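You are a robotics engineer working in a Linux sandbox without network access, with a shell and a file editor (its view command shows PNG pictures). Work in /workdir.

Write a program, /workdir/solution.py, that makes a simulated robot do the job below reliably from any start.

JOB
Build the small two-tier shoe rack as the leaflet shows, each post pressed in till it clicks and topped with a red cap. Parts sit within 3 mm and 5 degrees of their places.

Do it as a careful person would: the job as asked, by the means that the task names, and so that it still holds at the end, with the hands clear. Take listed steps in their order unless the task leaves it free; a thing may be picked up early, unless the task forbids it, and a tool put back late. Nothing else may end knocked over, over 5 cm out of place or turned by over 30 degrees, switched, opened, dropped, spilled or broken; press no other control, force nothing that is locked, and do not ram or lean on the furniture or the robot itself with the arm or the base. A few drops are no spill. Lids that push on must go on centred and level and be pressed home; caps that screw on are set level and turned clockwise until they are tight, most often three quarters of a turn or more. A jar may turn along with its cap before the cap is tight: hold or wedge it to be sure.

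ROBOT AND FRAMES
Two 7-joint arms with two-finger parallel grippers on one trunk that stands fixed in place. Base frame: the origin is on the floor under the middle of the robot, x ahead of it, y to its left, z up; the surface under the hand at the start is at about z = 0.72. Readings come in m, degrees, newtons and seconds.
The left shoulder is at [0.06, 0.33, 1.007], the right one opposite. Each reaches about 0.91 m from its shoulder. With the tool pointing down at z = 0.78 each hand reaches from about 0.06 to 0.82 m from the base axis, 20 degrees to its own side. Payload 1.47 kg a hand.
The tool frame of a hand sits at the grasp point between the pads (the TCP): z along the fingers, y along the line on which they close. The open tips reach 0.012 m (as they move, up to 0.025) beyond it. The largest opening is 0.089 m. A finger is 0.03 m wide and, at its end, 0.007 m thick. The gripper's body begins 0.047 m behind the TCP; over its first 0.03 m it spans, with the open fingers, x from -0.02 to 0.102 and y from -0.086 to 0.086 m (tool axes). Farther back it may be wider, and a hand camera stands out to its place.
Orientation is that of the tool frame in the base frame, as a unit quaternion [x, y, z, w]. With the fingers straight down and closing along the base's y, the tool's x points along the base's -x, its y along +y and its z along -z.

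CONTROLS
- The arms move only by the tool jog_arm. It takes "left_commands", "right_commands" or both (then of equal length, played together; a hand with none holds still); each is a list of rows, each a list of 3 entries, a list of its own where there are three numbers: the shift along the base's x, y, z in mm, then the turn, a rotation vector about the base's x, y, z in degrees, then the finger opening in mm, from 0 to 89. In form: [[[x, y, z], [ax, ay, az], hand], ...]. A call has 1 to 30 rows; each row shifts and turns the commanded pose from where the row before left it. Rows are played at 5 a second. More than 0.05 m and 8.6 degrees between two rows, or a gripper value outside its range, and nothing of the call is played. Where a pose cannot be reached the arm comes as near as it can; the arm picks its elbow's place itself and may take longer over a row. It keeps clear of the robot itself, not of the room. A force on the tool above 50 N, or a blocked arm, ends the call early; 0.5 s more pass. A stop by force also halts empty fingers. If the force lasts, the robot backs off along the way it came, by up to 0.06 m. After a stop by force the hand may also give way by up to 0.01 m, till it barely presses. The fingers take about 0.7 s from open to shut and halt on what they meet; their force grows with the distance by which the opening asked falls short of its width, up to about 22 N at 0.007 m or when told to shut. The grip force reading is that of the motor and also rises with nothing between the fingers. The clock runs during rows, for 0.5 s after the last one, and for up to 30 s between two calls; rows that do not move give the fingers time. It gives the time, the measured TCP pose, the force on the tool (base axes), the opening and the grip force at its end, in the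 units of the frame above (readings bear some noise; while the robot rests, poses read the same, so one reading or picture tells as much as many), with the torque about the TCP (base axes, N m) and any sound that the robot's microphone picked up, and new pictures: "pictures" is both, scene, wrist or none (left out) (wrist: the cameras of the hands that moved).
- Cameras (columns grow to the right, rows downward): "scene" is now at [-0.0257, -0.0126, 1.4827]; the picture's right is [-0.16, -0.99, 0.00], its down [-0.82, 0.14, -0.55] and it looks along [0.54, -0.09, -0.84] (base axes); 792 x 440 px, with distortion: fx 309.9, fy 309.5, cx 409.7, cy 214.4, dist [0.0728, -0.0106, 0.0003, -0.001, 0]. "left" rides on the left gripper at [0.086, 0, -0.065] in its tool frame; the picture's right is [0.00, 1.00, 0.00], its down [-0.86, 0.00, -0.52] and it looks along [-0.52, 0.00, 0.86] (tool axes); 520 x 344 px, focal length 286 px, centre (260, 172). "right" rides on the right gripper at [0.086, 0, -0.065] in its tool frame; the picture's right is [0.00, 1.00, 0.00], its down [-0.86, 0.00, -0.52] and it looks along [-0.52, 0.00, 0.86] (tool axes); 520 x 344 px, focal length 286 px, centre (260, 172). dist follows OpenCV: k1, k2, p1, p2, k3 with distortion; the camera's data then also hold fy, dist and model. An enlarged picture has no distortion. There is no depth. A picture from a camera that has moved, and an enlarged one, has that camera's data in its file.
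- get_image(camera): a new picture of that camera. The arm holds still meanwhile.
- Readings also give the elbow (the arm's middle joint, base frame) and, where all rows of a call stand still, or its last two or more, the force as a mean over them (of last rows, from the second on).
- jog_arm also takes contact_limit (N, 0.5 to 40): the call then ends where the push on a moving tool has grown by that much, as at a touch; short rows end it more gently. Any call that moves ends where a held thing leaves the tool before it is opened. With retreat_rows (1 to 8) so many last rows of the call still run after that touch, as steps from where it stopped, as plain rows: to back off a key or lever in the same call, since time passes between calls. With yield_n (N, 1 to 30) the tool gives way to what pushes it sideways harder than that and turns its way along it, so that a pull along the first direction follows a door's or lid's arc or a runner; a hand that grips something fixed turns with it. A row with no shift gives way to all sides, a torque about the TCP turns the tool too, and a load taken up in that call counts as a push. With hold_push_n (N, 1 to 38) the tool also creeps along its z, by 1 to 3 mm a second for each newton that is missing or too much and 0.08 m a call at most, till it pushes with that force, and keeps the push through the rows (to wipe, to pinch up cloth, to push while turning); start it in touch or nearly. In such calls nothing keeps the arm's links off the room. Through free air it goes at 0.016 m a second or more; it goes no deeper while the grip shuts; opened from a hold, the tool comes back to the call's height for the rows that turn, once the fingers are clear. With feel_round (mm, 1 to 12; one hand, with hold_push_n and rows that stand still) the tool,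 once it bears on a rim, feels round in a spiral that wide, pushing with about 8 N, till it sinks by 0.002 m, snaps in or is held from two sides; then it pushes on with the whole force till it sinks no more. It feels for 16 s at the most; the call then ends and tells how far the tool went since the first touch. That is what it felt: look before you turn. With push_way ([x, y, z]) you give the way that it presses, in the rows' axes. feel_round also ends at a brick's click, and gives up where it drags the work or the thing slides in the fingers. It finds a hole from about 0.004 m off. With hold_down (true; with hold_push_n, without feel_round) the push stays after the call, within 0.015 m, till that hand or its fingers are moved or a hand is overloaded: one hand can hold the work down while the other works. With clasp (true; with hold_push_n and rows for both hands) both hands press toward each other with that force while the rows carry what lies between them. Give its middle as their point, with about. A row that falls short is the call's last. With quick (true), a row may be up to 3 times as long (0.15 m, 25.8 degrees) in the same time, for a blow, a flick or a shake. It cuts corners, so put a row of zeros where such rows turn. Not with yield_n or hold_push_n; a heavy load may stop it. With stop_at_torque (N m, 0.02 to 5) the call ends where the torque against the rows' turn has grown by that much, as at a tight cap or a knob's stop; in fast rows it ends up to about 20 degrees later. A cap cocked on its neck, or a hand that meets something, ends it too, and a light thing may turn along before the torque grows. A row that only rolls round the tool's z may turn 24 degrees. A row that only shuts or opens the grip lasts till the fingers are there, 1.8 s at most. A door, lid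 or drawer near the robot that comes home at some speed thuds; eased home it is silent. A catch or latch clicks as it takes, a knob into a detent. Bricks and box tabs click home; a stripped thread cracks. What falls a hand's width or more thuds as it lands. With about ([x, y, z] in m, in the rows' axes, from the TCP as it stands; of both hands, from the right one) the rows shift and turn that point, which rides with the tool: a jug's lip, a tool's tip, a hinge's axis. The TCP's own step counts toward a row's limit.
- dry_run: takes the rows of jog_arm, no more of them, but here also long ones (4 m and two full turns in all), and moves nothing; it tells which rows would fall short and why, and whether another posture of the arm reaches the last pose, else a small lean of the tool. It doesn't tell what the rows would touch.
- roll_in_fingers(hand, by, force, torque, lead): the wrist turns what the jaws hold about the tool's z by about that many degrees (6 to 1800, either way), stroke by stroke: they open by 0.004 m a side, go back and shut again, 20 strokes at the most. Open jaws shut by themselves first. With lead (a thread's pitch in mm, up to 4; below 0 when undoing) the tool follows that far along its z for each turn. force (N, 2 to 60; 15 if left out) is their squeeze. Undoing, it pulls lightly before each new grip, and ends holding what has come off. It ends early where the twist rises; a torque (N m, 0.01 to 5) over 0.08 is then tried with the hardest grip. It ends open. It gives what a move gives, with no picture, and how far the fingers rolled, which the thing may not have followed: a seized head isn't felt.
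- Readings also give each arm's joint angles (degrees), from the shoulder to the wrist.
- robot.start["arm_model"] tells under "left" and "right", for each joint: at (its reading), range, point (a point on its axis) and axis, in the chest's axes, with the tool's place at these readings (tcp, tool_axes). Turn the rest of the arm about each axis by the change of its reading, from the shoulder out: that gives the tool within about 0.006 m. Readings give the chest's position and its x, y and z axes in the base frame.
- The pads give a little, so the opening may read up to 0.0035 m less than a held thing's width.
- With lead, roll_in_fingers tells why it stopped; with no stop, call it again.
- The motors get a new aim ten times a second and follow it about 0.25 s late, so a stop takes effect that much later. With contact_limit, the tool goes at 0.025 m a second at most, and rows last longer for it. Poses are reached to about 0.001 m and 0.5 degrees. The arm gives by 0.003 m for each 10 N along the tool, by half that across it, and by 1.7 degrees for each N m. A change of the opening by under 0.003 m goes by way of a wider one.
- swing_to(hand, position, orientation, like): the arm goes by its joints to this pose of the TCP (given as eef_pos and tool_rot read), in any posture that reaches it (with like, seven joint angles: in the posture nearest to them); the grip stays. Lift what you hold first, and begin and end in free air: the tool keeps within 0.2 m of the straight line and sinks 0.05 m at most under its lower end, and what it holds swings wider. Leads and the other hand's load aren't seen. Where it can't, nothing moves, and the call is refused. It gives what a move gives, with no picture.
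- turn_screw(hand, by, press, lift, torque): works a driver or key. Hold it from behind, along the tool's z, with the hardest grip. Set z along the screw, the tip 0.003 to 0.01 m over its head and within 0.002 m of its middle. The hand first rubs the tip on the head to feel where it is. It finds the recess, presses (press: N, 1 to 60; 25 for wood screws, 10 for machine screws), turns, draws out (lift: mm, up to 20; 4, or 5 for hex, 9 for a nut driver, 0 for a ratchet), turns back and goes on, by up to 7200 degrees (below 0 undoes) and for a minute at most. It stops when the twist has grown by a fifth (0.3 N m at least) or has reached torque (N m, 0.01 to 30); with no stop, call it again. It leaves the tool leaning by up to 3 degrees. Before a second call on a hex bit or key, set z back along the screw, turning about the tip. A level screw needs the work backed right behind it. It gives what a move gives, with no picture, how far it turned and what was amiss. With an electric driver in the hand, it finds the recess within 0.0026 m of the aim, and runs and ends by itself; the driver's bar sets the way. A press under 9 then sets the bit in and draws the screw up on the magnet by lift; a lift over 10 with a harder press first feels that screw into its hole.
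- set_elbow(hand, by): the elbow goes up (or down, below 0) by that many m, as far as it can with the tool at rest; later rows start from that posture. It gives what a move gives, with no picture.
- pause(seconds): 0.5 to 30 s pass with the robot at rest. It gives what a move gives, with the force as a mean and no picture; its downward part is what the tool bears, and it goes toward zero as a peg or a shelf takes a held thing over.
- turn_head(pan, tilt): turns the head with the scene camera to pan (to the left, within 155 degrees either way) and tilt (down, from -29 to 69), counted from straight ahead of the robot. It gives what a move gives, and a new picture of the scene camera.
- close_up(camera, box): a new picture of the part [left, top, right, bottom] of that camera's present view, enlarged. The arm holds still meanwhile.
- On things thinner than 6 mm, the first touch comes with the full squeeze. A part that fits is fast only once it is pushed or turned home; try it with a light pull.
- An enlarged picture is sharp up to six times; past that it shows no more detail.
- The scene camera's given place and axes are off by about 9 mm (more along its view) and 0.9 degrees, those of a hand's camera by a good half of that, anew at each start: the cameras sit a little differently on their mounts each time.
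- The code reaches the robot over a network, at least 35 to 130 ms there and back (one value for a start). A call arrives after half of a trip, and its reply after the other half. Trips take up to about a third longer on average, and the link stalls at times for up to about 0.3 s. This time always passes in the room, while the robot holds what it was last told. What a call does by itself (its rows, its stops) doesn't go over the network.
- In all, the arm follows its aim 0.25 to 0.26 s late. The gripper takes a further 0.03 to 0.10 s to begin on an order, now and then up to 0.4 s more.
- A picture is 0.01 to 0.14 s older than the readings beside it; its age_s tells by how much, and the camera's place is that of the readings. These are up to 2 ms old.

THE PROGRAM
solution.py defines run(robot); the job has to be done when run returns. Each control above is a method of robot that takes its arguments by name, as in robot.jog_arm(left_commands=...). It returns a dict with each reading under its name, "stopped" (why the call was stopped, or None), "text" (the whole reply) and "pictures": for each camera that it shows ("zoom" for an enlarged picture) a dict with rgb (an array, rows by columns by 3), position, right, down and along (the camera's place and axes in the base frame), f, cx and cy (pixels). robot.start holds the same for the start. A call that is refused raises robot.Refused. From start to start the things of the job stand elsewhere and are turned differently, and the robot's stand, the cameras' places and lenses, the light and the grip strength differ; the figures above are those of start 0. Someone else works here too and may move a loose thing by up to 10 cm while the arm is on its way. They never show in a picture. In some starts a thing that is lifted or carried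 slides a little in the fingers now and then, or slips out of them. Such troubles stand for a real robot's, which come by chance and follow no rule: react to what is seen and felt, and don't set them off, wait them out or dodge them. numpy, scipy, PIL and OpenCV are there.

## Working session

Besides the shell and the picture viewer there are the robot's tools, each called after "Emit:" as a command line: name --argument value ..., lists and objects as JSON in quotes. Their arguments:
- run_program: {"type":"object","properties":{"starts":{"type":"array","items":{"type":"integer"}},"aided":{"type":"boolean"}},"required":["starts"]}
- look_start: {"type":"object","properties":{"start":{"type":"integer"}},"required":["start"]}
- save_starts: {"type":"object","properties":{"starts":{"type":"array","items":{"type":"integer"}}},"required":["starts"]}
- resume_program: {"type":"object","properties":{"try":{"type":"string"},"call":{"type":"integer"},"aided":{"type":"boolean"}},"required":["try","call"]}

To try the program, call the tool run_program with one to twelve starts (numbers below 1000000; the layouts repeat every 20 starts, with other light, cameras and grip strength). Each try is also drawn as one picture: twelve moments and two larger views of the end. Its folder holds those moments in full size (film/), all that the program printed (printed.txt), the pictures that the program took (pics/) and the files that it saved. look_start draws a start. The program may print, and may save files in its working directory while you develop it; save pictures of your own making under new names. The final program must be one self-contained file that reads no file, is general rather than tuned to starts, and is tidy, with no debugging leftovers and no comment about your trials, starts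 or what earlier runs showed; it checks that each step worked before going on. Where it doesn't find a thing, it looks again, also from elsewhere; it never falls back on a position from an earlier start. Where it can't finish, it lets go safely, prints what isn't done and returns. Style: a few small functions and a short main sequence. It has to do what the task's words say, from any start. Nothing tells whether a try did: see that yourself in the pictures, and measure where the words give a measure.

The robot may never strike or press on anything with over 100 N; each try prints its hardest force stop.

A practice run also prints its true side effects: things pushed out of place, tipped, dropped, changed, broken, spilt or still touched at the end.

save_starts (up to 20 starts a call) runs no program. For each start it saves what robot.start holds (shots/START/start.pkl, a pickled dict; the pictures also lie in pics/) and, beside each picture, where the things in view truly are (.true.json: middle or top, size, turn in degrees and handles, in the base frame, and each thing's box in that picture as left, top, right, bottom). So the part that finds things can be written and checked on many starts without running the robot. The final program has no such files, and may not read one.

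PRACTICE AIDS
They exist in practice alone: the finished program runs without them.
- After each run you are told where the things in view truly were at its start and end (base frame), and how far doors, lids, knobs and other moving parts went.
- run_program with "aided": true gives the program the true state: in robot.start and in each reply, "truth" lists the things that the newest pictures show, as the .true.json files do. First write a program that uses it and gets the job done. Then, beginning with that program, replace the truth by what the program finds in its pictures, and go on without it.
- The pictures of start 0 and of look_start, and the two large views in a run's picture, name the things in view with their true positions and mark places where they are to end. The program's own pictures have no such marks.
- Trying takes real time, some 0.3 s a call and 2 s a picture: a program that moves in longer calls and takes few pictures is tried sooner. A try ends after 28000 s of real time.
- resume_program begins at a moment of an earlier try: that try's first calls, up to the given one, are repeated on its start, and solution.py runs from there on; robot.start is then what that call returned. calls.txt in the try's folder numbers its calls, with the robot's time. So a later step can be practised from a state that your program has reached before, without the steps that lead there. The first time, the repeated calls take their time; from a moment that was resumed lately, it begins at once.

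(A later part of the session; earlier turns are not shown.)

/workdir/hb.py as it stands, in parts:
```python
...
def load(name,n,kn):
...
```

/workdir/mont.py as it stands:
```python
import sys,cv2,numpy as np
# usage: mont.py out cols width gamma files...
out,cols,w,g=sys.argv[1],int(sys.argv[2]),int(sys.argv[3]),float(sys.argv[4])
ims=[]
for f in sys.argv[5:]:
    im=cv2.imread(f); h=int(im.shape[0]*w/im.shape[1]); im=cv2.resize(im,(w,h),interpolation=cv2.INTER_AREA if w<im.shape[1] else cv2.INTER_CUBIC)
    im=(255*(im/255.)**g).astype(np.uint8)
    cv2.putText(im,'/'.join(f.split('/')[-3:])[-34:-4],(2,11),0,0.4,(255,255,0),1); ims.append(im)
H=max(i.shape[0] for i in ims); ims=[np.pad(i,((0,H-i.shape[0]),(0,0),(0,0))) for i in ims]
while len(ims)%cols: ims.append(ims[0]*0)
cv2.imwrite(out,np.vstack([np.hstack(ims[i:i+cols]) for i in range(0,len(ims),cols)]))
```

Emit:
run_program --starts '[100,101,102,103,104,105,93,94,95,96,97,99]'

```text
start 100: the program ran to its end; ended at 786 s after 520 calls; force stops 0; side effects: none; picture: runs/027_start100/film.png
truly, at the start (base frame, m): notched rail middle [0.382, -0.469, 0.742], turned 85.0 degrees; notched rail middle [0.514, -0.332, 0.742], turned 92.0 degrees; steel rod middle [0.44, 0.186, 0.747], turned 0.0 degrees; steel rod middle [0.44, 0.236, 0.747], turned 0.0 degrees; steel rod middle [0.44, 0.286, 0.747], turned 0.0 degrees; steel rod middle [0.44, 0.336, 0.747], turned 0.0 degrees; red end cap middle [0.275, -0.033, 0.742], turned -86.0 degrees; red end cap middle [0.304, 0.107, 0.742], turned -153.0 degrees; red end cap middle [0.314, -0.11, 0.742], turned -21.0 degrees; red end cap middle [0.298, -0.249, 0.742], turned -161.0 degrees; round post middle [0.34, -0.375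, 0.813], turned -90.0 degrees; round post middle [0.41, -0.375, 0.813], turned -90.0 degrees; round post middle [0.48, -0.375, 0.813], turned -90.0 degrees; round post middle [0.55, -0.375, 0.813], turned -90.0 degrees; lower tier middle [0.47, -0.03, 0.752], turned -90.0 degrees; shoe rack work board middle [0.44, -0.03, 0.734], turned -90.0 degrees
truly, at the end (base frame, m): notched rail middle [0.468, 0.109, 0.894], turned -89.0 degrees; notched rail middle [0.471, -0.171, 0.894], turned 91.0 degrees; steel rod middle [0.404, -0.032, 0.898], turned -89.0 degrees; steel rod middle [0.535, -0.03, 0.898], turned -89.0 degrees; steel rod middle [0.491, -0.031, 0.897], turned -89.0 degrees; steel rod middle [0.447, -0.031, 0.898], turned -89.0 degrees; red end cap middle [0.572, 0.11, 0.917], turned -25.0 degrees; red end cap middle [0.366, -0.171, 0.917], turned 25.0 degrees; red end cap middle [0.575, -0.17, 0.917], turned -107.0 degrees; red end cap middle [0.363, 0.108, 0.917], turned -161.0 degrees; round post middle [0.362, 0.108, 0.838], turned -45.0 degrees; round post middle [0.365, -0.172, 0.838], turned -89.0 degrees; round post middle [0.572, 0.111, 0.838], turned -45.0 degrees; round post middle [0.575, -0.169, 0.838], turned -29.0 degrees
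The shoe rack is built.

start 101: the program ran to its end; ended at 791 s after 532 calls; force stops 0; side effects: none; picture: runs/027_start101/film.png
truly, at the start (base frame, m): notched rail middle [0.396, -0.093, 0.742], turned 81.0 degrees; notched rail middle [0.46, -0.155, 0.742], turned 90.0 degrees; steel rod middle [0.44, 0.336, 0.747], turned 0.0 degrees; steel rod middle [0.44, 0.386, 0.747], turned 0.0 degrees; steel rod middle [0.44, 0.436, 0.747], turned 0.0 degrees; steel rod middle [0.44, 0.486, 0.747], turned 0.0 degrees; red end cap middle [0.292, 0.244, 0.742], turned 38.0 degrees; red end cap middle [0.29, 0.303, 0.742], turned -3.0 degrees; red end cap middle [0.291, 0.101, 0.742], turned 103.0 degrees; red end cap middle [0.387, -0.278, 0.742], turned 56.0 degrees; round post middle [0.34, -0.225, 0.813], turned -90.0 degrees; round post middle [0.41, -0.225, 0.813], turned -90.0 degrees; round post middle [0.48, -0.225, 0.813], turned -90.0 degrees; round post middle [0.55, -0.225, 0.813], turned -90.0 degrees; lower tier middle [0.47, 0.12, 0.752], turned -90.0 degrees; shoe rack work board middle [0.44, 0.12, 0.734], turned -90.0 degrees
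truly, at the end (base frame, m): notched rail middle [0.469, 0.26, 0.894], turned -90.0 degrees; notched rail middle [0.47, -0.02, 0.894], turned 90.0 degrees; steel rod middle [0.403, 0.12, 0.898], turned -90.0 degrees; steel rod middle [0.536, 0.12, 0.898], turned -90.0 degrees; steel rod middle [0.492, 0.119, 0.898], turned -90.0 degrees; steel rod middle [0.447, 0.12, 0.897], turned -90.0 degrees; red end cap middle [0.576, -0.019, 0.917], turned -21.0 degrees; red end cap middle [0.366, -0.02, 0.917], turned 177.0 degrees; red end cap middle [0.575, 0.261, 0.917], turned 148.0 degrees; red end cap middle [0.365, 0.26, 0.917], turned -18.0 degrees; round post middle [0.365, 0.26, 0.838], turned -59.0 degrees; round post middle [0.575, 0.26, 0.838], turned -15.0 degrees; round post middle [0.366, -0.02, 0.838], turned -29.0 degrees; round post middle [0.576, -0.02, 0.838], turned -59.0 degrees
The shoe rack is built.

start 102: the program ran to its end; ended at 735 s after 510 calls; force stops 0; side effects: none; picture: runs/027_start102/film.png
truly, at the start (base frame, m): notched rail middle [0.478, -0.297, 0.742], turned 90.0 degrees; notched rail middle [0.51, -0.427, 0.742], turned -85.0 degrees; steel rod middle [0.44, 0.186, 0.747], turned 0.0 degrees; steel rod middle [0.44, 0.236, 0.747], turned 0.0 degrees; steel rod middle [0.44, 0.286, 0.747], turned 0.0 degrees; steel rod middle [0.44, 0.336, 0.747], turned 0.0 degrees; red end cap middle [0.305, -0.07, 0.742], turned -116.0 degrees; red end cap middle [0.314, 0.142, 0.742], turned 52.0 degrees; red end cap middle [0.287, -0.301, 0.742], turned 133.0 degrees; red end cap middle [0.498, -0.229, 0.742], turned -156.0 degrees; round post middle [0.34, -0.375, 0.813], turned -90.0 degrees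; round post middle [0.41, -0.375, 0.813], turned -90.0 degrees; round post middle [0.48, -0.375, 0.813], turned -90.0 degrees; round post middle [0.55, -0.375, 0.813], turned -90.0 degrees; lower tier middle [0.47, -0.03, 0.752], turned -90.0 degrees; shoe rack work board middle [0.44, -0.03, 0.734], turned -90.0 degrees
truly, at the end (base frame, m): notched rail middle [0.471, 0.11, 0.894], turned -90.0 degrees; notched rail middle [0.471, -0.17, 0.894], turned 90.0 degrees; steel rod middle [0.405, -0.03, 0.898], turned -90.0 degrees; steel rod middle [0.537, -0.03, 0.898], turned -90.0 degrees; steel rod middle [0.493, -0.03, 0.897], turned -90.0 degrees; steel rod middle [0.449, -0.03, 0.898], turned -90.0 degrees; red end cap middle [0.576, 0.111, 0.917], turned -24.0 degrees; red end cap middle [0.366, -0.17, 0.917], turned 22.0 degrees; red end cap middle [0.366, 0.11, 0.917], turned 178.0 degrees; red end cap middle [0.576, -0.169, 0.917], turned -66.0 degrees; round post middle [0.366, 0.11, 0.838], turned -1.0 degrees; round post middle [0.366, -0.17, 0.838], turned -104.0 degrees; round post middle [0.576, 0.11, 0.838], turned -150.0 degrees; round post middle [0.576, -0.17, 0.838], turned -105.0 degrees
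The shoe rack is built.

start 103: the program ran to its end; ended at 769 s after 520 calls; force stops 0; side effects: none; picture: runs/027_start103/film.png
truly, at the start (base frame, m): notched rail middle [0.401, -0.404, 0.742], turned 84.0 degrees; notched rail middle [0.46, -0.255, 0.742], turned 90.0 degrees; steel rod middle [0.44, 0.236, 0.747], turned 0.0 degrees; steel rod middle [0.44, 0.286, 0.747], turned 0.0 degrees; steel rod middle [0.44, 0.336, 0.747], turned 0.0 degrees; steel rod middle [0.44, 0.386, 0.747], turned 0.0 degrees; red end cap middle [0.315, 0.157, 0.742], turned 41.0 degrees; red end cap middle [0.279, -0.252, 0.742], turned -88.0 degrees; red end cap middle [0.3, -0.107, 0.742], turned 93.0 degrees; red end cap middle [0.291, -0.187, 0.742], turned 141.0 degrees; round post middle [0.34, -0.325, 0.813], turned -90.0 degrees; round post middle [0.41, -0.325, 0.813], turned -90.0 degrees; round post middle [0.48, -0.325, 0.813], turned -90.0 degrees; round post middle [0.55, -0.325, 0.813], turned -90.0 degrees; lower tier middle [0.47, 0.02, 0.752], turned -90.0 degrees; shoe rack work board middle [0.44, 0.02, 0.734], turned -90.0 degrees
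truly, at the end (base frame, m): notched rail middle [0.469, -0.12, 0.894], turned 90.0 degrees; notched rail middle [0.469, 0.16, 0.894], turned -90.0 degrees; steel rod middle [0.403, 0.02, 0.897], turned -90.0 degrees; steel rod middle [0.535, 0.02, 0.898], turned -90.0 degrees; steel rod middle [0.491, 0.02, 0.898], turned -90.0 degrees; steel rod middle [0.447, 0.019, 0.898], turned -90.0 degrees; red end cap middle [0.364, -0.12, 0.917], turned -138.0 degrees; red end cap middle [0.365, 0.16, 0.917], turned -104.0 degrees; red end cap middle [0.574, -0.12, 0.917], turned -27.0 degrees; red end cap middle [0.574, 0.16, 0.917], turned -160.0 degrees; round post middle [0.364, 0.16, 0.838], turned -60.0 degrees; round post middle [0.364, -0.12, 0.838], turned -90.0 degrees; round post middle [0.574, 0.16, 0.838], turned -45.0 degrees; round post middle [0.574, -0.12, 0.838], turned -30.0 degrees
Trying again: a rail shows no notches.
The shoe rack is built.

start 104: the program ran to its end; ended at 804 s after 533 calls; force stops 0; side effects: none; picture: runs/027_start104/film.png
truly, at the start (base frame, m): notched rail middle [0.383, -0.34, 0.742], turned 84.0 degrees; notched rail middle [0.46, -0.205, 0.742], turned 90.0 degrees; steel rod middle [0.44, 0.286, 0.747], turned 0.0 degrees; steel rod middle [0.44, 0.336, 0.747], turned 0.0 degrees; steel rod middle [0.44, 0.386, 0.747], turned 0.0 degrees; steel rod middle [0.44, 0.436, 0.747], turned 0.0 degrees; red end cap middle [0.352, 0.249, 0.742], turned 85.0 degrees; red end cap middle [0.295, 0.095, 0.742], turned -112.0 degrees; red end cap middle [0.276, -0.06, 0.742], turned -162.0 degrees; red end cap middle [0.504, -0.139, 0.742], turned 111.0 degrees; round post middle [0.34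, -0.275, 0.813], turned -90.0 degrees; round post middle [0.41, -0.275, 0.813], turned -90.0 degrees; round post middle [0.48, -0.275, 0.813], turned -90.0 degrees; round post middle [0.55, -0.275, 0.813], turned -90.0 degrees; lower tier middle [0.47, 0.07, 0.752], turned -90.0 degrees; shoe rack work board middle [0.44, 0.07, 0.734], turned -90.0 degrees
truly, at the end (base frame, m): notched rail middle [0.471, -0.07, 0.894], turned 90.0 degrees; notched rail middle [0.47, 0.21, 0.894], turned -90.0 degrees; steel rod middle [0.405, 0.071, 0.898], turned -90.0 degrees; steel rod middle [0.537, 0.07, 0.898], turned -90.0 degrees; steel rod middle [0.492, 0.07, 0.898], turned -90.0 degrees; steel rod middle [0.448, 0.069, 0.897], turned -90.0 degrees; red end cap middle [0.366, -0.07, 0.917], turned -19.0 degrees; red end cap middle [0.575, 0.211, 0.917], turned -51.0 degrees; red end cap middle [0.365, 0.21, 0.917], turned -12.0 degrees; red end cap middle [0.576, -0.069, 0.917], turned 170.0 degrees; round post middle [0.575, 0.211, 0.838], turned -30.0 degrees; round post middle [0.365, 0.21, 0.838], turned -56.0 degrees; round post middle [0.366, -0.07, 0.838], turned -60.0 degrees; round post middle [0.576, -0.069, 0.838], turned -105.0 degrees
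Trying again: a rail has moved.
The shoe rack is built.

start 105: the program ran to its end; ended at 785 s after 506 calls; force stops 0; side effects: none; picture: runs/027_start105/film.png
truly, at the start (base frame, m): notched rail middle [0.51, -0.19, 0.742], turned -90.0 degrees; notched rail middle [0.675, -0.255, 0.741], turned 79.0 degrees; steel rod middle [0.49, 0.236, 0.747], turned 0.0 degrees; steel rod middle [0.49, 0.286, 0.747], turned 0.0 degrees; steel rod middle [0.49, 0.336, 0.747], turned 0.0 degrees; steel rod middle [0.49, 0.386, 0.747], turned 0.0 degrees; red end cap middle [0.331, 0.118, 0.742], turned -175.0 degrees; red end cap middle [0.336, 0.194, 0.742], turned -105.0 degrees; red end cap middle [0.369, 0.02, 0.742], turned 73.0 degrees; red end cap middle [0.347, -0.112, 0.742], turned -38.0 degrees; round post middle [0.39, -0.325, 0.813], turned -90.0 degrees; round post middle [0.46, -0.325, 0.813], turned -90.0 degrees; round post middle [0.53, -0.325, 0.813], turned -90.0 degrees; round post middle [0.6, -0.325, 0.813], turned -90.0 degrees; lower tier middle [0.52, 0.02, 0.752], turned -90.0 degrees; shoe rack work board middle [0.49, 0.02, 0.734], turned -90.0 degrees
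truly, at the end (base frame, m): notched rail middle [0.52, 0.161, 0.894], turned -90.0 degrees; notched rail middle [0.521, -0.119, 0.894], turned 90.0 degrees; steel rod middle [0.455, 0.02, 0.898], turned -90.0 degrees; steel rod middle [0.586, 0.022, 0.898], turned -90.0 degrees; steel rod middle [0.543, 0.02, 0.898], turned -90.0 degrees; steel rod middle [0.499, 0.02, 0.898], turned -90.0 degrees; red end cap middle [0.625, 0.161, 0.917], turned -55.0 degrees; red end cap middle [0.625, -0.119, 0.917], turned 136.0 degrees; red end cap middle [0.415, 0.16, 0.917], turned 164.0 degrees; red end cap middle [0.416, -0.119, 0.917], turned 157.0 degrees; round post middle [0.625, 0.161, 0.838], turned -44.0 degrees; round post middle [0.415, 0.161, 0.838], turned -82.0 degrees; round post middle [0.416, -0.119, 0.838], turned -30.0 degrees; round post middle [0.625, -0.119, 0.838], turned -37.0 degrees
The shoe rack is built.

start 93: the program ran to its end; ended at 769 s after 510 calls; force stops 0; side effects: none; picture: runs/027_start93/film.png
truly, at the start (base frame, m): notched rail middle [0.61, -0.19, 0.742], turned -90.0 degrees; notched rail middle [0.543, -0.395, 0.742], turned -76.0 degrees; steel rod middle [0.59, 0.236, 0.747], turned 0.0 degrees; steel rod middle [0.59, 0.286, 0.747], turned 0.0 degrees; steel rod middle [0.59, 0.336, 0.747], turned 0.0 degrees; steel rod middle [0.59, 0.386, 0.747], turned 0.0 degrees; red end cap middle [0.473, 0.062, 0.742], turned -132.0 degrees; red end cap middle [0.429, -0.179, 0.742], turned -115.0 degrees; red end cap middle [0.436, 0.015, 0.742], turned -27.0 degrees; red end cap middle [0.445, -0.086, 0.742], turned 46.0 degrees; round post middle [0.49, -0.325, 0.813], turned -90.0 degrees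; round post middle [0.56, -0.325, 0.813], turned -90.0 degrees; round post middle [0.63, -0.325, 0.813], turned -90.0 degrees; round post middle [0.7, -0.325, 0.813], turned -90.0 degrees; lower tier middle [0.62, 0.02, 0.752], turned -90.0 degrees; shoe rack work board middle [0.59, 0.02, 0.734], turned -90.0 degrees
truly, at the end (base frame, m): notched rail middle [0.62, -0.12, 0.894], turned 90.0 degrees; notched rail middle [0.621, 0.16, 0.894], turned -90.0 degrees; steel rod middle [0.555, 0.019, 0.898], turned -90.0 degrees; steel rod middle [0.687, 0.019, 0.898], turned -90.0 degrees; steel rod middle [0.642, 0.02, 0.897], turned -90.0 degrees; steel rod middle [0.598, 0.02, 0.898], turned -90.0 degrees; red end cap middle [0.515, 0.16, 0.917], turned 48.0 degrees; red end cap middle [0.725, -0.12, 0.917], turned -115.0 degrees; red end cap middle [0.725, 0.16, 0.917], turned -27.0 degrees; red end cap middle [0.515, -0.12, 0.917], turned -75.0 degrees; round post middle [0.725, 0.16, 0.838], turned -45.0 degrees; round post middle [0.515, 0.16, 0.838], turned -45.0 degrees; round post middle [0.515, -0.12, 0.838], turned -29.0 degrees; round post middle [0.725, -0.12, 0.838], turned -75.0 degrees
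The shoe rack is built.

start 94: the program ran to its end; ended at 812 s after 528 calls; force stops 0; side effects: none; picture: runs/027_start94/film.png
truly, at the start (base frame, m): notched rail middle [0.51, -0.19, 0.742], turned -90.0 degrees; notched rail middle [0.629, -0.248, 0.742], turned 95.0 degrees; steel rod middle [0.49, 0.236, 0.747], turned 0.0 degrees; steel rod middle [0.49, 0.286, 0.747], turned 0.0 degrees; steel rod middle [0.49, 0.336, 0.747], turned 0.0 degrees; steel rod middle [0.49, 0.386, 0.747], turned 0.0 degrees; red end cap middle [0.61, 0.198, 0.742], turned 179.0 degrees; red end cap middle [0.328, 0.058, 0.742], turned 144.0 degrees; red end cap middle [0.329, -0.256, 0.742], turned -90.0 degrees; red end cap middle [0.355, 0.177, 0.742], turned 61.0 degrees; round post middle [0.39, -0.325, 0.813], turned -90.0 degrees; round post middle [0.46, -0.325, 0.813], turned -90.0 degrees; round post middle [0.53, -0.325, 0.813], turned -90.0 degrees; round post middle [0.6, -0.325, 0.813], turned -90.0 degrees; lower tier middle [0.52, 0.02, 0.752], turned -90.0 degrees; shoe rack work board middle [0.49, 0.02, 0.734], turned -90.0 degrees
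truly, at the end (base frame, m): notched rail middle [0.52, 0.16, 0.894], turned -90.0 degrees; notched rail middle [0.519, -0.12, 0.894], turned 90.0 degrees; steel rod middle [0.454, 0.021, 0.898], turned -90.0 degrees; steel rod middle [0.586, 0.02, 0.898], turned -90.0 degrees; steel rod middle [0.542, 0.02, 0.898], turned -90.0 degrees; steel rod middle [0.498, 0.02, 0.898], turned -90.0 degrees; red end cap middle [0.414, -0.119, 0.917], turned 74.0 degrees; red end cap middle [0.626, 0.16, 0.917], turned -171.0 degrees; red end cap middle [0.416, 0.161, 0.917], turned -106.0 degrees; red end cap middle [0.624, -0.12, 0.917], turned 45.0 degrees; round post middle [0.626, 0.16, 0.838], turned -46.0 degrees; round post middle [0.416, 0.161, 0.838], turned -30.0 degrees; round post middle [0.414, -0.119, 0.838], turned -106.0 degrees; round post middle [0.624, -0.12, 0.838], turned -31.0 degrees
Trying again: a cap has moved.
The shoe rack is built.

start 95: the program ran to its end; ended at 1178 s after 713 calls; force stops 0; side effects: tier rod1 is still touched; picture: runs/027_start95/film.png
truly, at the start (base frame, m): notched rail middle [0.46, -0.09, 0.742], turned -90.0 degrees; notched rail middle [0.46, -0.155, 0.742], turned 90.0 degrees; steel rod middle [0.44, 0.336, 0.747], turned 0.0 degrees; steel rod middle [0.44, 0.386, 0.747], turned 0.0 degrees; steel rod middle [0.44, 0.436, 0.747], turned 0.0 degrees; steel rod middle [0.44, 0.486, 0.747], turned 0.0 degrees; red end cap middle [0.288, 0.295, 0.742], turned -60.0 degrees; red end cap middle [0.282, 0.2, 0.742], turned 0.0 degrees; red end cap middle [0.346, 0.303, 0.742], turned -95.0 degrees; red end cap middle [0.28, -0.155, 0.742], turned -102.0 degrees; round post middle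 [0.34, -0.225, 0.813], turned -90.0 degrees; round post middle [0.41, -0.225, 0.813], turned -90.0 degrees; round post middle [0.48, -0.225, 0.813], turned -90.0 degrees; round post middle [0.55, -0.225, 0.813], turned -90.0 degrees; lower tier middle [0.47, 0.12, 0.752], turned -90.0 degrees; shoe rack work board middle [0.44, 0.12, 0.734], turned -90.0 degrees
truly, at the end (base frame, m): notched rail middle [0.403, 0.114, 0.894], turned -62.0 degrees; notched rail middle [0.562, -0.164, 0.889], turned 140.0 degrees; steel rod middle [0.251, 0.021, 0.731], turned 128.0 degrees; steel rod middle [0.528, 0.018, 0.897], turned -62.0 degrees; steel rod middle [0.331, -0.078, 0.737], turned -38.0 degrees; steel rod middle [0.42, 0.01, 0.752], turned -69.0 degrees; red end cap middle [0.629, -0.083, 0.917], turned -129.0 degrees; red end cap middle [0.496, 0.164, 0.917], turned 71.0 degrees; red end cap middle [0.474, -0.195, 0.743], turned -69.0 degrees; red end cap middle [0.311, 0.064, 0.917], turned -15.0 degrees; round post middle [0.311, 0.064, 0.838], turned 28.0 degrees; round post middle [0.496, 0.164, 0.838], turned 13.0 degrees; round post middle [0.393, -0.215, 0.761], turned -96.0 degrees; round post middle [0.629, -0.083, 0.838], turned -91.0 degrees
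Trying again: a cap does not sit in its place.
Trying again: no cap was found.
Trying again: no cap was found.
Trying again: a post would not go in.
Trying again: the rack is not to be seen.
Trying again: the rack is not to be seen.
Trying again: the rack is not to be seen.
Trying again: the rack is not to be seen.
Trying again: the rack is not to be seen.
Trying again: the rack is not to be seen.
Trying again: the rack is not to be seen.
Trying again: the rack is not to be seen.
Trying again: the rack is not to be seen.
Trying again: the rack is not to be seen.
Trying again: the rack is not to be seen.
Stopped: the rack is not to be seen.
Not fitted: 1 post(s), 1 cap(s)

start 96: the program ran to its end; ended at 737 s after 515 calls; force stops 0; side effects: none; picture: runs/027_start96/film.png
truly, at the start (base frame, m): notched rail middle [0.51, -0.14, 0.742], turned -90.0 degrees; notched rail middle [0.51, -0.205, 0.742], turned 90.0 degrees; steel rod middle [0.49, 0.286, 0.747], turned 0.0 degrees; steel rod middle [0.49, 0.336, 0.747], turned 0.0 degrees; steel rod middle [0.49, 0.386, 0.747], turned 0.0 degrees; steel rod middle [0.49, 0.436, 0.747], turned 0.0 degrees; red end cap middle [0.353, 0.149, 0.742], turned -176.0 degrees; red end cap middle [0.356, 0.008, 0.742], turned 105.0 degrees; red end cap middle [0.335, 0.053, 0.742], turned 54.0 degrees; red end cap middle [0.36, -0.176, 0.742], turned 131.0 degrees; round post middle [0.39, -0.275, 0.813], turned -90.0 degrees; round post middle [0.46, -0.275, 0.813], turned -90.0 degrees; round post middle [0.53, -0.275, 0.813], turned -90.0 degrees; round post middle [0.6, -0.275, 0.813], turned -90.0 degrees; lower tier middle [0.52, 0.07, 0.752], turned -90.0 degrees; shoe rack work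 board middle [0.49, 0.07, 0.734], turned -90.0 degrees
truly, at the end (base frame, m): notched rail middle [0.519, 0.21, 0.894], turned -90.0 degrees; notched rail middle [0.522, -0.07, 0.894], turned 91.0 degrees; steel rod middle [0.455, 0.07, 0.897], turned -90.0 degrees; steel rod middle [0.586, 0.07, 0.898], turned -89.0 degrees; steel rod middle [0.543, 0.069, 0.898], turned -90.0 degrees; steel rod middle [0.499, 0.07, 0.898], turned -90.0 degrees; red end cap middle [0.415, 0.209, 0.917], turned -11.0 degrees; red end cap middle [0.417, -0.071, 0.917], turned 45.0 degrees; red end cap middle [0.624, 0.211, 0.917], turned 101.0 degrees; red end cap middle [0.627, -0.069, 0.917], turned 103.0 degrees; round post middle [0.624, 0.211, 0.838], turned -44.0 degrees; round post middle [0.414, 0.209, 0.838], turned -14.0 degrees; round post middle [0.417, -0.071, 0.838], turned -30.0 degrees; round post middle [0.627, -0.069, 0.838], turned -119.0 degrees
The shoe rack is built.

start 97: the program ran to its end; ended at 788 s after 519 calls; force stops 0; side effects: none; picture: runs/027_start97/film.png
truly, at the start (base frame, m): notched rail middle [0.51, -0.19, 0.742], turned -90.0 degrees; notched rail middle [0.633, -0.259, 0.742], turned 83.0 degrees; steel rod middle [0.49, 0.236, 0.747], turned 0.0 degrees; steel rod middle [0.49, 0.286, 0.747], turned 0.0 degrees; steel rod middle [0.49, 0.336, 0.747], turned 0.0 degrees; steel rod middle [0.49, 0.386, 0.747], turned 0.0 degrees; red end cap middle [0.363, -0.134, 0.742], turned 41.0 degrees; red end cap middle [0.356, -0.039, 0.742], turned 145.0 degrees; red end cap middle [0.369, 0.098, 0.742], turned 15.0 degrees; red end cap middle [0.336, -0.223, 0.742], turned -79.0 degrees; round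 post middle [0.39, -0.325, 0.813], turned -90.0 degrees; round post middle [0.46, -0.325, 0.813], turned -90.0 degrees; round post middle [0.53, -0.325, 0.813], turned -90.0 degrees; round post middle [0.6, -0.325, 0.813], turned -90.0 degrees; lower tier middle [0.52, 0.02, 0.752], turned -90.0 degrees; shoe rack work board middle [0.49, 0.02, 0.734], turned -90.0 degrees
truly, at the end (base frame, m): notched rail middle [0.52, 0.161, 0.894], turned -90.0 degrees; notched rail middle [0.522, -0.119, 0.894], turned 90.0 degrees; steel rod middle [0.454, 0.021, 0.897], turned -90.0 degrees; steel rod middle [0.587, 0.021, 0.898], turned -90.0 degrees; steel rod middle [0.543, 0.021, 0.898], turned -90.0 degrees; steel rod middle [0.499, 0.021, 0.898], turned -90.0 degrees; red end cap middle [0.417, -0.119, 0.917], turned -127.0 degrees; red end cap middle [0.625, 0.162, 0.917], turned -126.0 degrees; red end cap middle [0.626, -0.118, 0.917], turned 179.0 degrees; red end cap middle [0.415, 0.161, 0.917], turned -93.0 degrees; round post middle [0.625, 0.162, 0.838], turned -44.0 degrees; round post middle [0.415, 0.161, 0.838], turned -60.0 degrees; round post middle [0.416, -0.119, 0.838], turned -59.0 degrees; round post middle [0.626, -0.118, 0.838], turned -29.0 degrees
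The shoe rack is built.

start 99: the program ran to its end; ended at 778 s after 533 calls; force stops 0; side effects: none; picture: runs/027_start99/film.png
truly, at the start (base frame, m): notched rail middle [0.461, -0.199, 0.742], turned 93.0 degrees; notched rail middle [0.399, -0.333, 0.742], turned -85.0 degrees; steel rod middle [0.44, 0.286, 0.747], turned 0.0 degrees; steel rod middle [0.44, 0.336, 0.747], turned 0.0 degrees; steel rod middle [0.44, 0.386, 0.747], turned 0.0 degrees; steel rod middle [0.44, 0.436, 0.747], turned 0.0 degrees; red end cap middle [0.274, 0.19, 0.742], turned -7.0 degrees; red end cap middle [0.301, 0.09, 0.742], turned -166.0 degrees; red end cap middle [0.281, -0.06, 0.742], turned 10.0 degrees; red end cap middle [0.294, -0.19, 0.742], turned -169.0 degrees; round post middle [0.34, -0.275, 0.813], turned -90.0 degrees; round post middle [0.41, -0.275, 0.813], turned -90.0 degrees; round post middle [0.48, -0.275, 0.813], turned -90.0 degrees; round post middle [0.55, -0.275, 0.813], turned -90.0 degrees; leaflet middle [0.754, 0.128, 0.853], turned -96.0 degrees; lower tier middle [0.47, 0.07, 0.752], turned -90.0 degrees
truly, at the end (base frame, m): notched rail middle [0.469, 0.21, 0.894], turned -91.0 degrees; notched rail middle [0.466, -0.07, 0.894], turned 89.0 degrees; steel rod middle [0.401, 0.07, 0.897], turned -91.0 degrees; steel rod middle [0.534, 0.069, 0.898], turned -91.0 degrees; steel rod middle [0.489, 0.07, 0.897], turned -91.0 degrees; steel rod middle [0.446, 0.071, 0.898], turned -91.0 degrees; red end cap middle [0.364, 0.211, 0.917], turned 127.0 degrees; red end cap middle [0.574, 0.209, 0.917], turned -107.0 degrees; red end cap middle [0.361, -0.069, 0.917], turned -37.0 degrees; red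 end cap middle [0.571, -0.071, 0.917], turned 161.0 degrees; round post middle [0.574, 0.209, 0.838], turned -91.0 degrees; round post middle [0.364, 0.211, 0.838], turned -76.0 degrees; round post middle [0.361, -0.069, 0.838], turned -46.0 degrees; round post middle [0.571, -0.071, 0.838], turned -60.0 degrees
The shoe rack is built.
```

View /workdir/runs/027_start95/film.png

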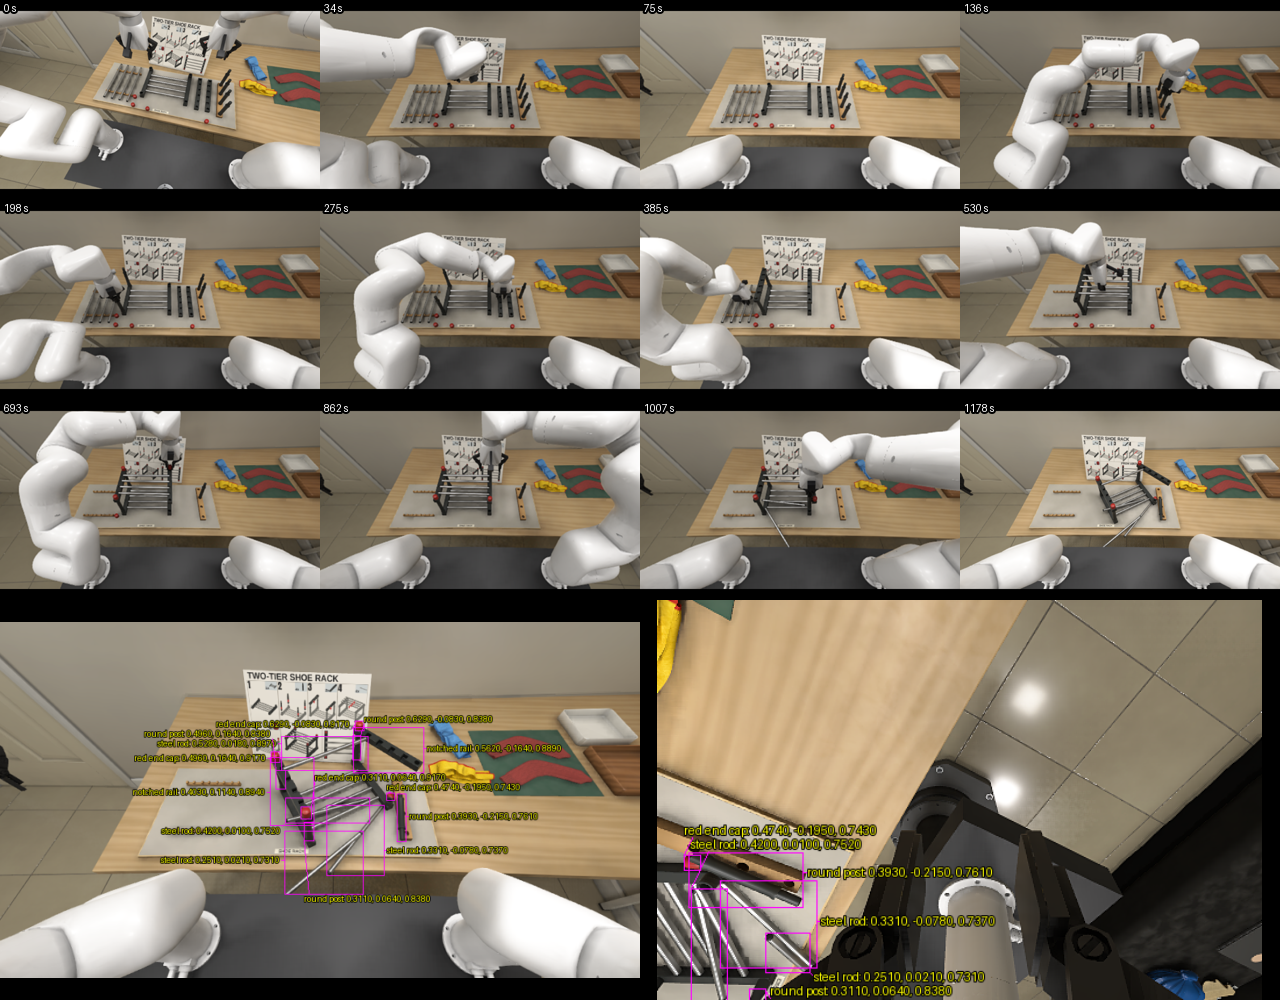

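```bash
cd /workdir; ls runs/027_start95 runs/027_start95/film; ls runs/027_start95/pics | wc -l;  ls runs/027_start95/pics | grep png | tr '\n' ' ' | tail -c 2500; sed -n 440,620p runs/027_start95/calls.txt | awk '{printf "%s:%s:%s ", $1,$2,substr($4,1,1)}'
```

```text
runs/027_start95:
calls.txt
film
film.png
pics
printed.txt
solution.py

runs/027_start95/film:
00_0s.png
01_34s.png
02_75s.png
03_136s.png
04_198s.png
05_275s.png
06_385s.png
07_530s.png
08_693s.png
09_862s.png
10_1007s.png
11_1178s.png
464
png 125_zoom.png 126_zoom.png 140_zoom.png 141_zoom.png 146_zoom.png 149_zoom.png 156_zoom.png 163_zoom.png 164_zoom.png 165_zoom.png 179_zoom.png 180_zoom.png 184_zoom.png 185_zoom.png 186_zoom.png 188_zoom.png 190_zoom.png 198_zoom.png 204_zoom.png 205_zoom.png 206_zoom.png 221_zoom.png 222_zoom.png 225_zoom.png 227_zoom.png 235_zoom.png 241_zoom.png 242_zoom.png 243_zoom.png 257_zoom.png 258_zoom.png 261_zoom.png 262_zoom.png 263_zoom.png 265_zoom.png 267_zoom.png 274_zoom.png 281_zoom.png 282_zoom.png 296_zoom.png 297_zoom.png 299_zoom.png 301_zoom.png 308_zoom.png 315_zoom.png 316_zoom.png 329_zoom.png 331_zoom.png 333_zoom.png 335_zoom.png 342_zoom.png 349_zoom.png 350_zoom.png 363_zoom.png 364_zoom.png 366_zoom.png 368_zoom.png 373_zoom.png 379_zoom.png 380_zoom.png 393_zoom.png 394_zoom.png 396_zoom.png 398_zoom.png 399_zoom.png 401_zoom.png 402_zoom.png 404_zoom.png 405_zoom.png 410_zoom.png 411_zoom.png 413_zoom.png 415_zoom.png 422_zoom.png 429_zoom.png 430_zoom.png 431_zoom.png 444_zoom.png 445_zoom.png 447_zoom.png 449_zoom.png 457_zoom.png 463_zoom.png 464_zoom.png 465_zoom.png 479_zoom.png 480_zoom.png 482_zoom.png 484_zoom.png 491_zoom.png 497_zoom.png 498_zoom.png 499_zoom.png 513_zoom.png 514_zoom.png 516_zoom.png 518_zoom.png 525_zoom.png 532_zoom.png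 533_zoom.png 534_zoom.png 547_zoom.png 548_zoom.png 550_zoom.png 551_zoom.png 554_zoom.png 555_zoom.png 558_zoom.png 560_zoom.png 561_zoom.png 563_zoom.png 564_zoom.png 566_zoom.png 567_zoom.png 569_zoom.png 570_zoom.png 573_zoom.png 574_zoom.png 576_zoom.png 578_zoom.png 580_zoom.png 583_zoom.png 587_zoom.png 589_zoom.png 591_zoom.png 593_zoom.png 595_zoom.png 597_zoom.png 600_zoom.png 602_zoom.png 603_zoom.png 605_zoom.png 606_zoom.png 608_zoom.png 609_zoom.png 612_zoom.png 613_zoom.png 615_zoom.png 616_zoom.png 619_zoom.png 620_zoom.png 622_zoom.png 624_zoom.png 626_zoom.png 628_zoom.png 632_zoom.png 634_zoom.png 636_zoom.png 638_zoom.png 641_zoom.png 643_zoom.png 646_zoom.png 648_zoom.png 649_zoom.png 651_zoom.png 652_zoom.png 654_zoom.png 655_zoom.png 657_zoom.png 658_zoom.png 661_zoom.png 663_zoom.png 664_zoom.png 666_zoom.png 668_zoom.png 670_zoom.png 672_zoom.png 679_zoom.png 685_zoom.png 686_zoom.png 687_zoom.png 702_zoom.png 703_zoom.png 704_zoom.png 718_zoom.png 719_zoom.png 720_zoom.png 731_zoom.png 732_zoom.png 733_zoom.png 757_zoom.png 758_zoom.png 759_zoom.png 760_zoom.png 761_zoom.png 763_zoom.png 764_zoom.png 765_zoom.png 766_zoom.png 767_zoom.png 768_zoom.png 769_zoom.png 440:672.3:j 441:673.1:j 442:673.8:j 443:674.6:j 444:675.4:j 445:675.5:c 446:678.3:j 447:679.4:j 448:680.6:j 449:682.8:j 450:689.1:j 451:689.3:c 452:689.4:c 453:690.0:c 454:690.9:j 455:691.9:j 456:692.7:j 457:693.5:j 458:694.2:j 459:697.4:j 460:698.8:j 461:700.5:j 462:701.3:j 463:703.3:j 464:704.5:j 465:706.0:j 466:706.1:c 467:706.3:c 468:710.5:j 469:710.6:c 470:712.5:j 471:712.6:c 472:716.6:j 473:718.8:j 474:719.5:j 475:720.3:j 476:721.1:j 477:721.8:j 478:721.9:c 479:724.7:j 480:725.9:j 481:727.1:j 482:729.2:j 483:734.6:j 484:734.7:c 485:734.9:c 486:736.0:c 487:737.0:j 488:737.9:j 489:738.6:j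 490:739.4:j 491:740.2:j 492:743.4:j 493:744.7:j 494:746.5:j 495:747.3:j 496:749.3:j 497:750.4:j 498:751.9:j 499:752.0:c 500:752.2:c 501:756.7:j 502:756.9:c 503:757.0:c 504:765.0:j 505:766.2:j 506:766.3:c 507:766.5:c 508:774.0:j 509:774.1:c 510:779.6:j 511:779.8:c 512:779.9:c 513:785.4:j 514:785.5:c 515:785.7:c 516:791.6:j 517:791.8:c 518:791.9:c 519:795.4:j 520:795.6:c 521:795.7:c 522:803.5:j 523:804.9:s 524:805.0:c 525:805.2:c 526:808.5:j 527:808.6:c 528:811.2:j 529:811.3:c 530:814.3:j 531:814.4:c 532:816.9:j 533:817.0:c 534:821.6:j 535:823.5:s 536:826.9:j 537:827.0:c 538:828.6:j 539:828.7:c 540:831.0:j 541:831.1:c 542:832.9:j 543:833.0:c 544:835.4:j 545:835.5:c 546:837.4:j 547:837.5:c 548:840.5:j 549:841.7:s 550:841.8:c 551:847.3:j 552:847.4:c 553:847.6:c 554:852.7:j 555:852.8:c 556:853.0:c 557:858.8:j 558:858.9:c 559:859.1:c 560:861.9:j 561:862.0:c 562:862.2:c 563:869.6:j 564:869.7:c 565:869.9:c 566:875.4:j 567:876.5:s 568:876.6:c 569:876.8:c 570:880.3:j 571:880.4:c 572:882.8:j 573:882.9:c 574:885.2:j 575:885.2:c 576:887.3:j 577:887.4:c 578:892.2:j 579:894.0:s 580:898.1:j 581:898.2:c 582:901.5:j 583:901.6:c 584:904.4:j 585:904.5:c 586:905.7:j 587:905.8:c 588:908.1:j 589:908.2:c 590:910.0:j 591:910.1:c 592:912.3:j 593:913.8:s 594:914.0:c 595:919.3:j 596:919.5:c 597:919.6:c 598:925.0:j 599:925.1:c 600:925.3:c 601:930.6:j 602:930.7:c 603:930.9:c 604:934.1:j 605:934.2:c 606:934.4:c 607:942.9:j 608:944.1:s 609:944.2:c 610:950.1:j 611:950.3:c 612:950.5:c 613:955.8:j 614:956.0:c 615:956.4:c 616:962.2:j 617:962.4:c 618:967.2:j 619:967.3:c 620:971.6:j 
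```

```bash
cd /workdir; R=runs/027_start95/pics; cat $R/547_zoom.json | head -c 600; echo; python3 mont.py m.jpg 3 640 0.8 $R/513_zoom.png $R/514_zoom.png $R/532_zoom.png $R/547_zoom.png $R/548_zoom.png $R/551_zoom.png $R/554_zoom.png $R/555_zoom.png $R/560_zoom.png
```

```text
{"position": [-0.0225, 0.0001, 1.4853], "right": [0.0009, -1.0, 0.0], "down": [-0.8182, -0.0007, -0.575], "along": [0.575, 0.0005, -0.8182], "f": 965.1, "cx": 564.4, "cy": 271.8, "age_s": 0.119}
```

View /workdir/m.jpg

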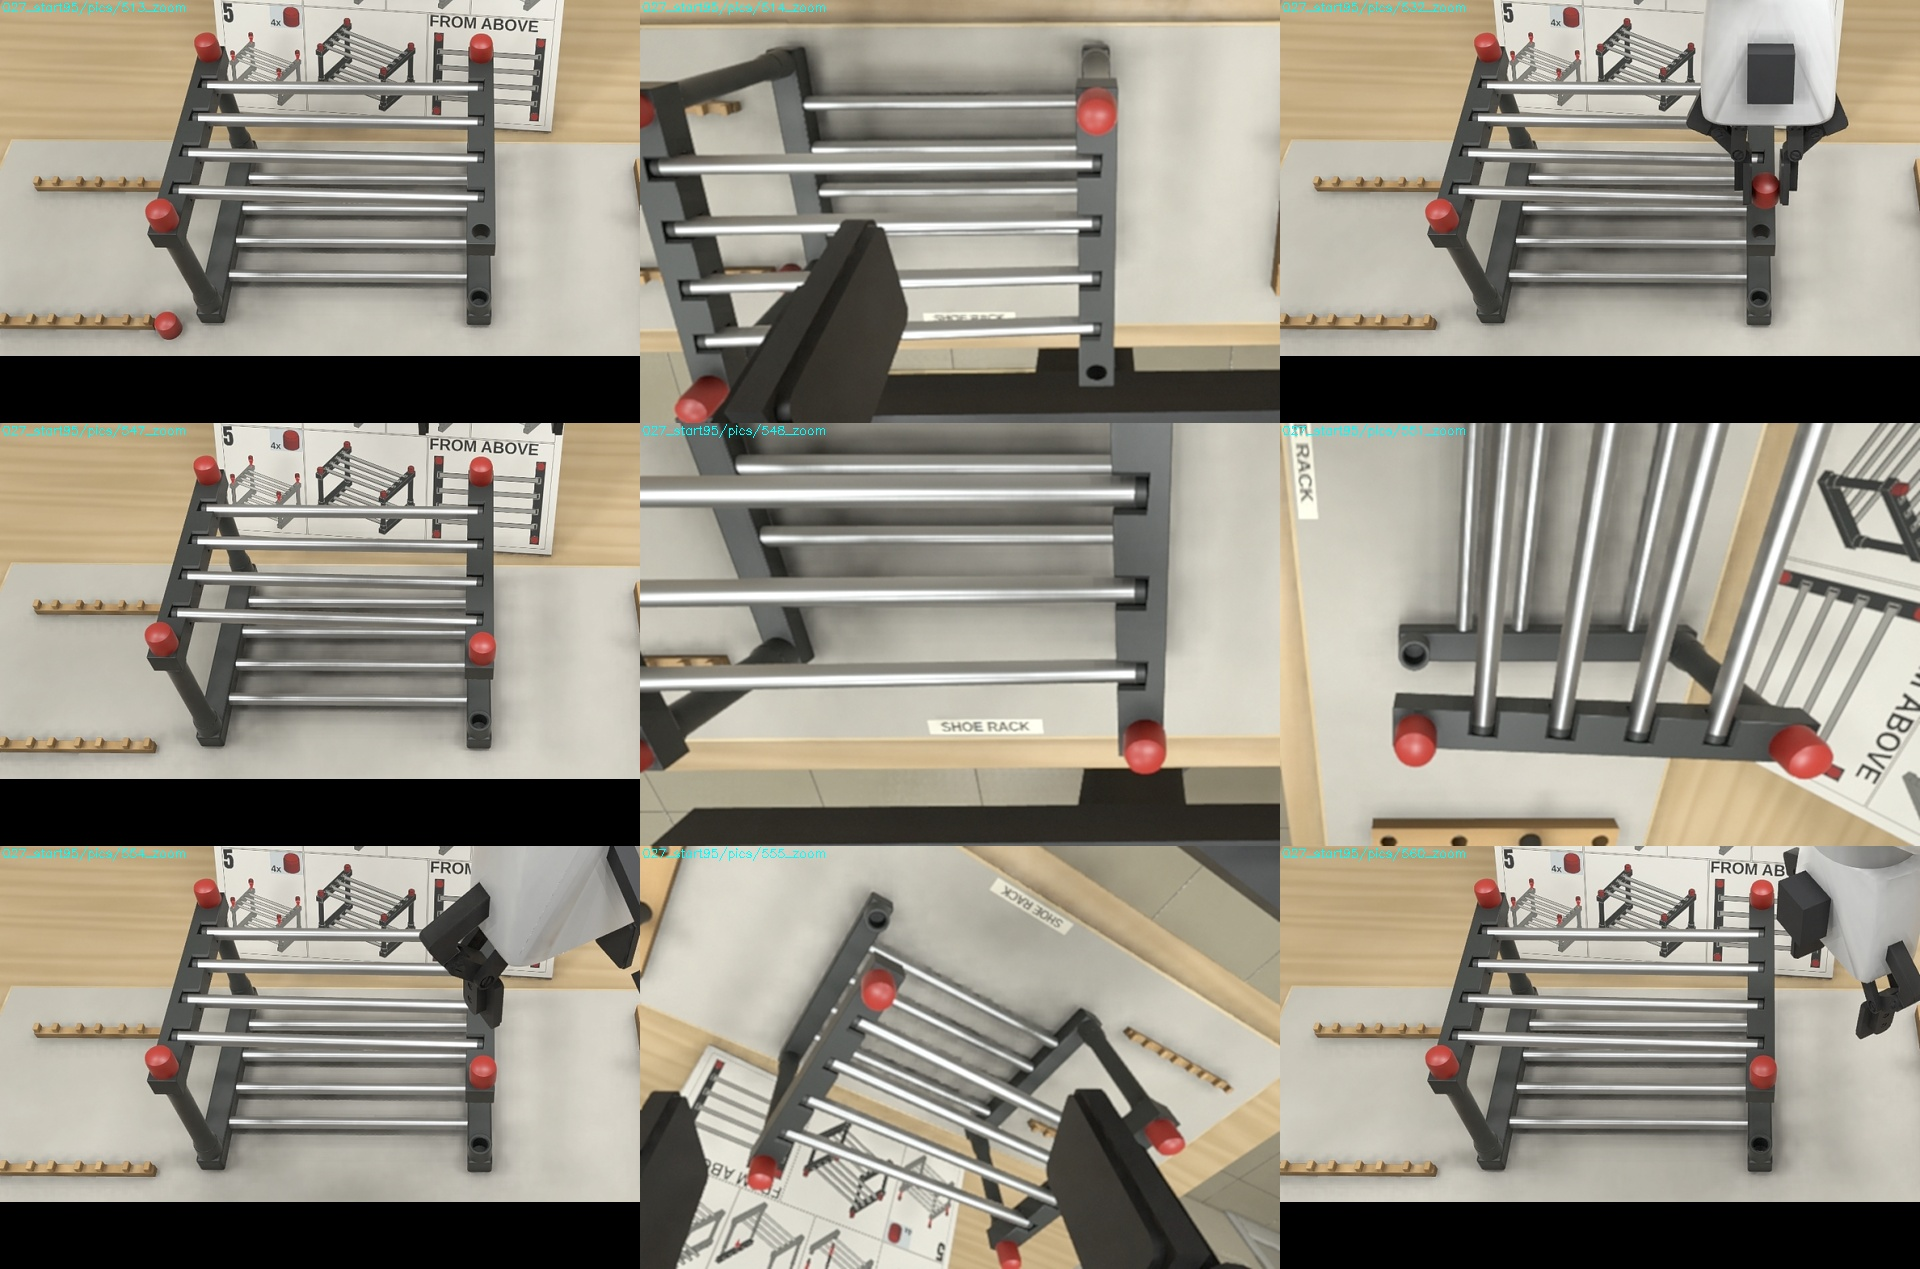

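```bash
cd /workdir; R=runs/027_start95/pics; ls $R | grep png | head -48 | tr '\n' ' '; echo; sed -n 28,165p runs/027_start95/calls.txt | awk '{printf "%s:%s ", $1,substr($4,1,1)}'; echo; for f in $R/0[3-6]*json; do python3 -c "
import json,sys; j=json.load(open('$f')); print('$f'[-13:-10],j['position'],j['f'])"; done
```

```text
000_left.png 000_right.png 000_scene.png 006_scene.png 007_zoom.png 008_scene.png 009_zoom.png 010_zoom.png 014_zoom.png 017_zoom.png 019_zoom.png 022_zoom.png 024_zoom.png 030_zoom.png 032_zoom.png 035_zoom.png 037_zoom.png 040_zoom.png 046_zoom.png 047_zoom.png 050_zoom.png 051_zoom.png 053_zoom.png 054_zoom.png 057_zoom.png 058_zoom.png 063_zoom.png 064_zoom.png 068_zoom.png 071_zoom.png 079_zoom.png 086_zoom.png 087_zoom.png 088_zoom.png 103_zoom.png 104_zoom.png 107_zoom.png 109_zoom.png 117_zoom.png 124_zoom.png 125_zoom.png 126_zoom.png 140_zoom.png 141_zoom.png 146_zoom.png 149_zoom.png 156_zoom.png 163_zoom.png 
28:c 29:j 30:c 31:j 32:c 33:j 34:j 35:s 36:c 37:c 38:j 39:c 40:c 41:j 42:c 43:c 44:j 45:c 46:c 47:j 48:j 49:s 50:c 51:c 52:j 53:c 54:j 55:c 56:j 57:j 58:j 59:j 60:j 61:j 62:c 63:j 64:j 65:j 66:j 67:j 68:c 69:c 70:c 71:j 72:j 73:j 74:j 75:j 76:j 77:j 78:j 79:j 80:j 81:j 82:j 83:c 84:c 85:j 86:c 87:j 88:c 89:j 90:j 91:j 92:j 93:j 94:j 95:c 96:j 97:j 98:j 99:j 100:j 101:c 102:c 103:c 104:j 105:j 106:j 107:j 108:j 109:j 110:j 111:j 112:j 113:j 114:j 115:j 116:c 117:c 118:j 119:s 120:j 121:c 122:j 123:c 124:j 125:j 126:j 127:j 128:j 129:j 130:c 131:j 132:j 133:j 134:j 135:j 136:c 137:c 138:c 139:j 140:j 141:j 142:j 143:j 144:j 145:j 146:j 147:j 148:j 149:j 150:j 151:c 152:c 153:j 154:s 155:c 156:c 157:c 158:j 159:c 160:j 161:c 162:j 163:j 164:j 165:j 
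030 [0.4864, -0.1329, 1.0164] 285.6
032 [0.4967, 0.1183, 1.0752] 285.6
035 [0.2705, 0.2432, 1.0183] 285.6
037 [0.4875, 0.1245, 1.072] 285.6
040 [0.2376, 0.1192, 1.0166] 285.6
046 [-0.0224, 0.0, 1.4853] 487.3
047 [-0.0224, 0.0, 1.4853] 964.5
050 [-0.0224, 0.0001, 1.4853] 964.5
051 [0.4416, -0.1566, 1.0534] 290.0
053 [-0.0224, 0.0, 1.4853] 965.1
054 [0.4446, 0.1146, 1.0506] 285.6
057 [-0.0223, 0.0001, 1.4853] 964.1
058 [0.21, -0.0218, 1.0529] 413.0
063 [-0.0224, 0.0001, 1.4853] 668.6
064 [-0.0224, 0.0, 1.4853] 672.6
068 [0.4896, -0.0912, 1.0684] 451.0
```

```bash
cd /workdir; R=runs/027_start95/pics; python3 mont.py m.jpg 3 640 0.8 $R/047_zoom.png $R/050_zoom.png $R/051_zoom.png $R/053_zoom.png $R/054_zoom.png $R/058_zoom.png
```

```text
(no output)
```

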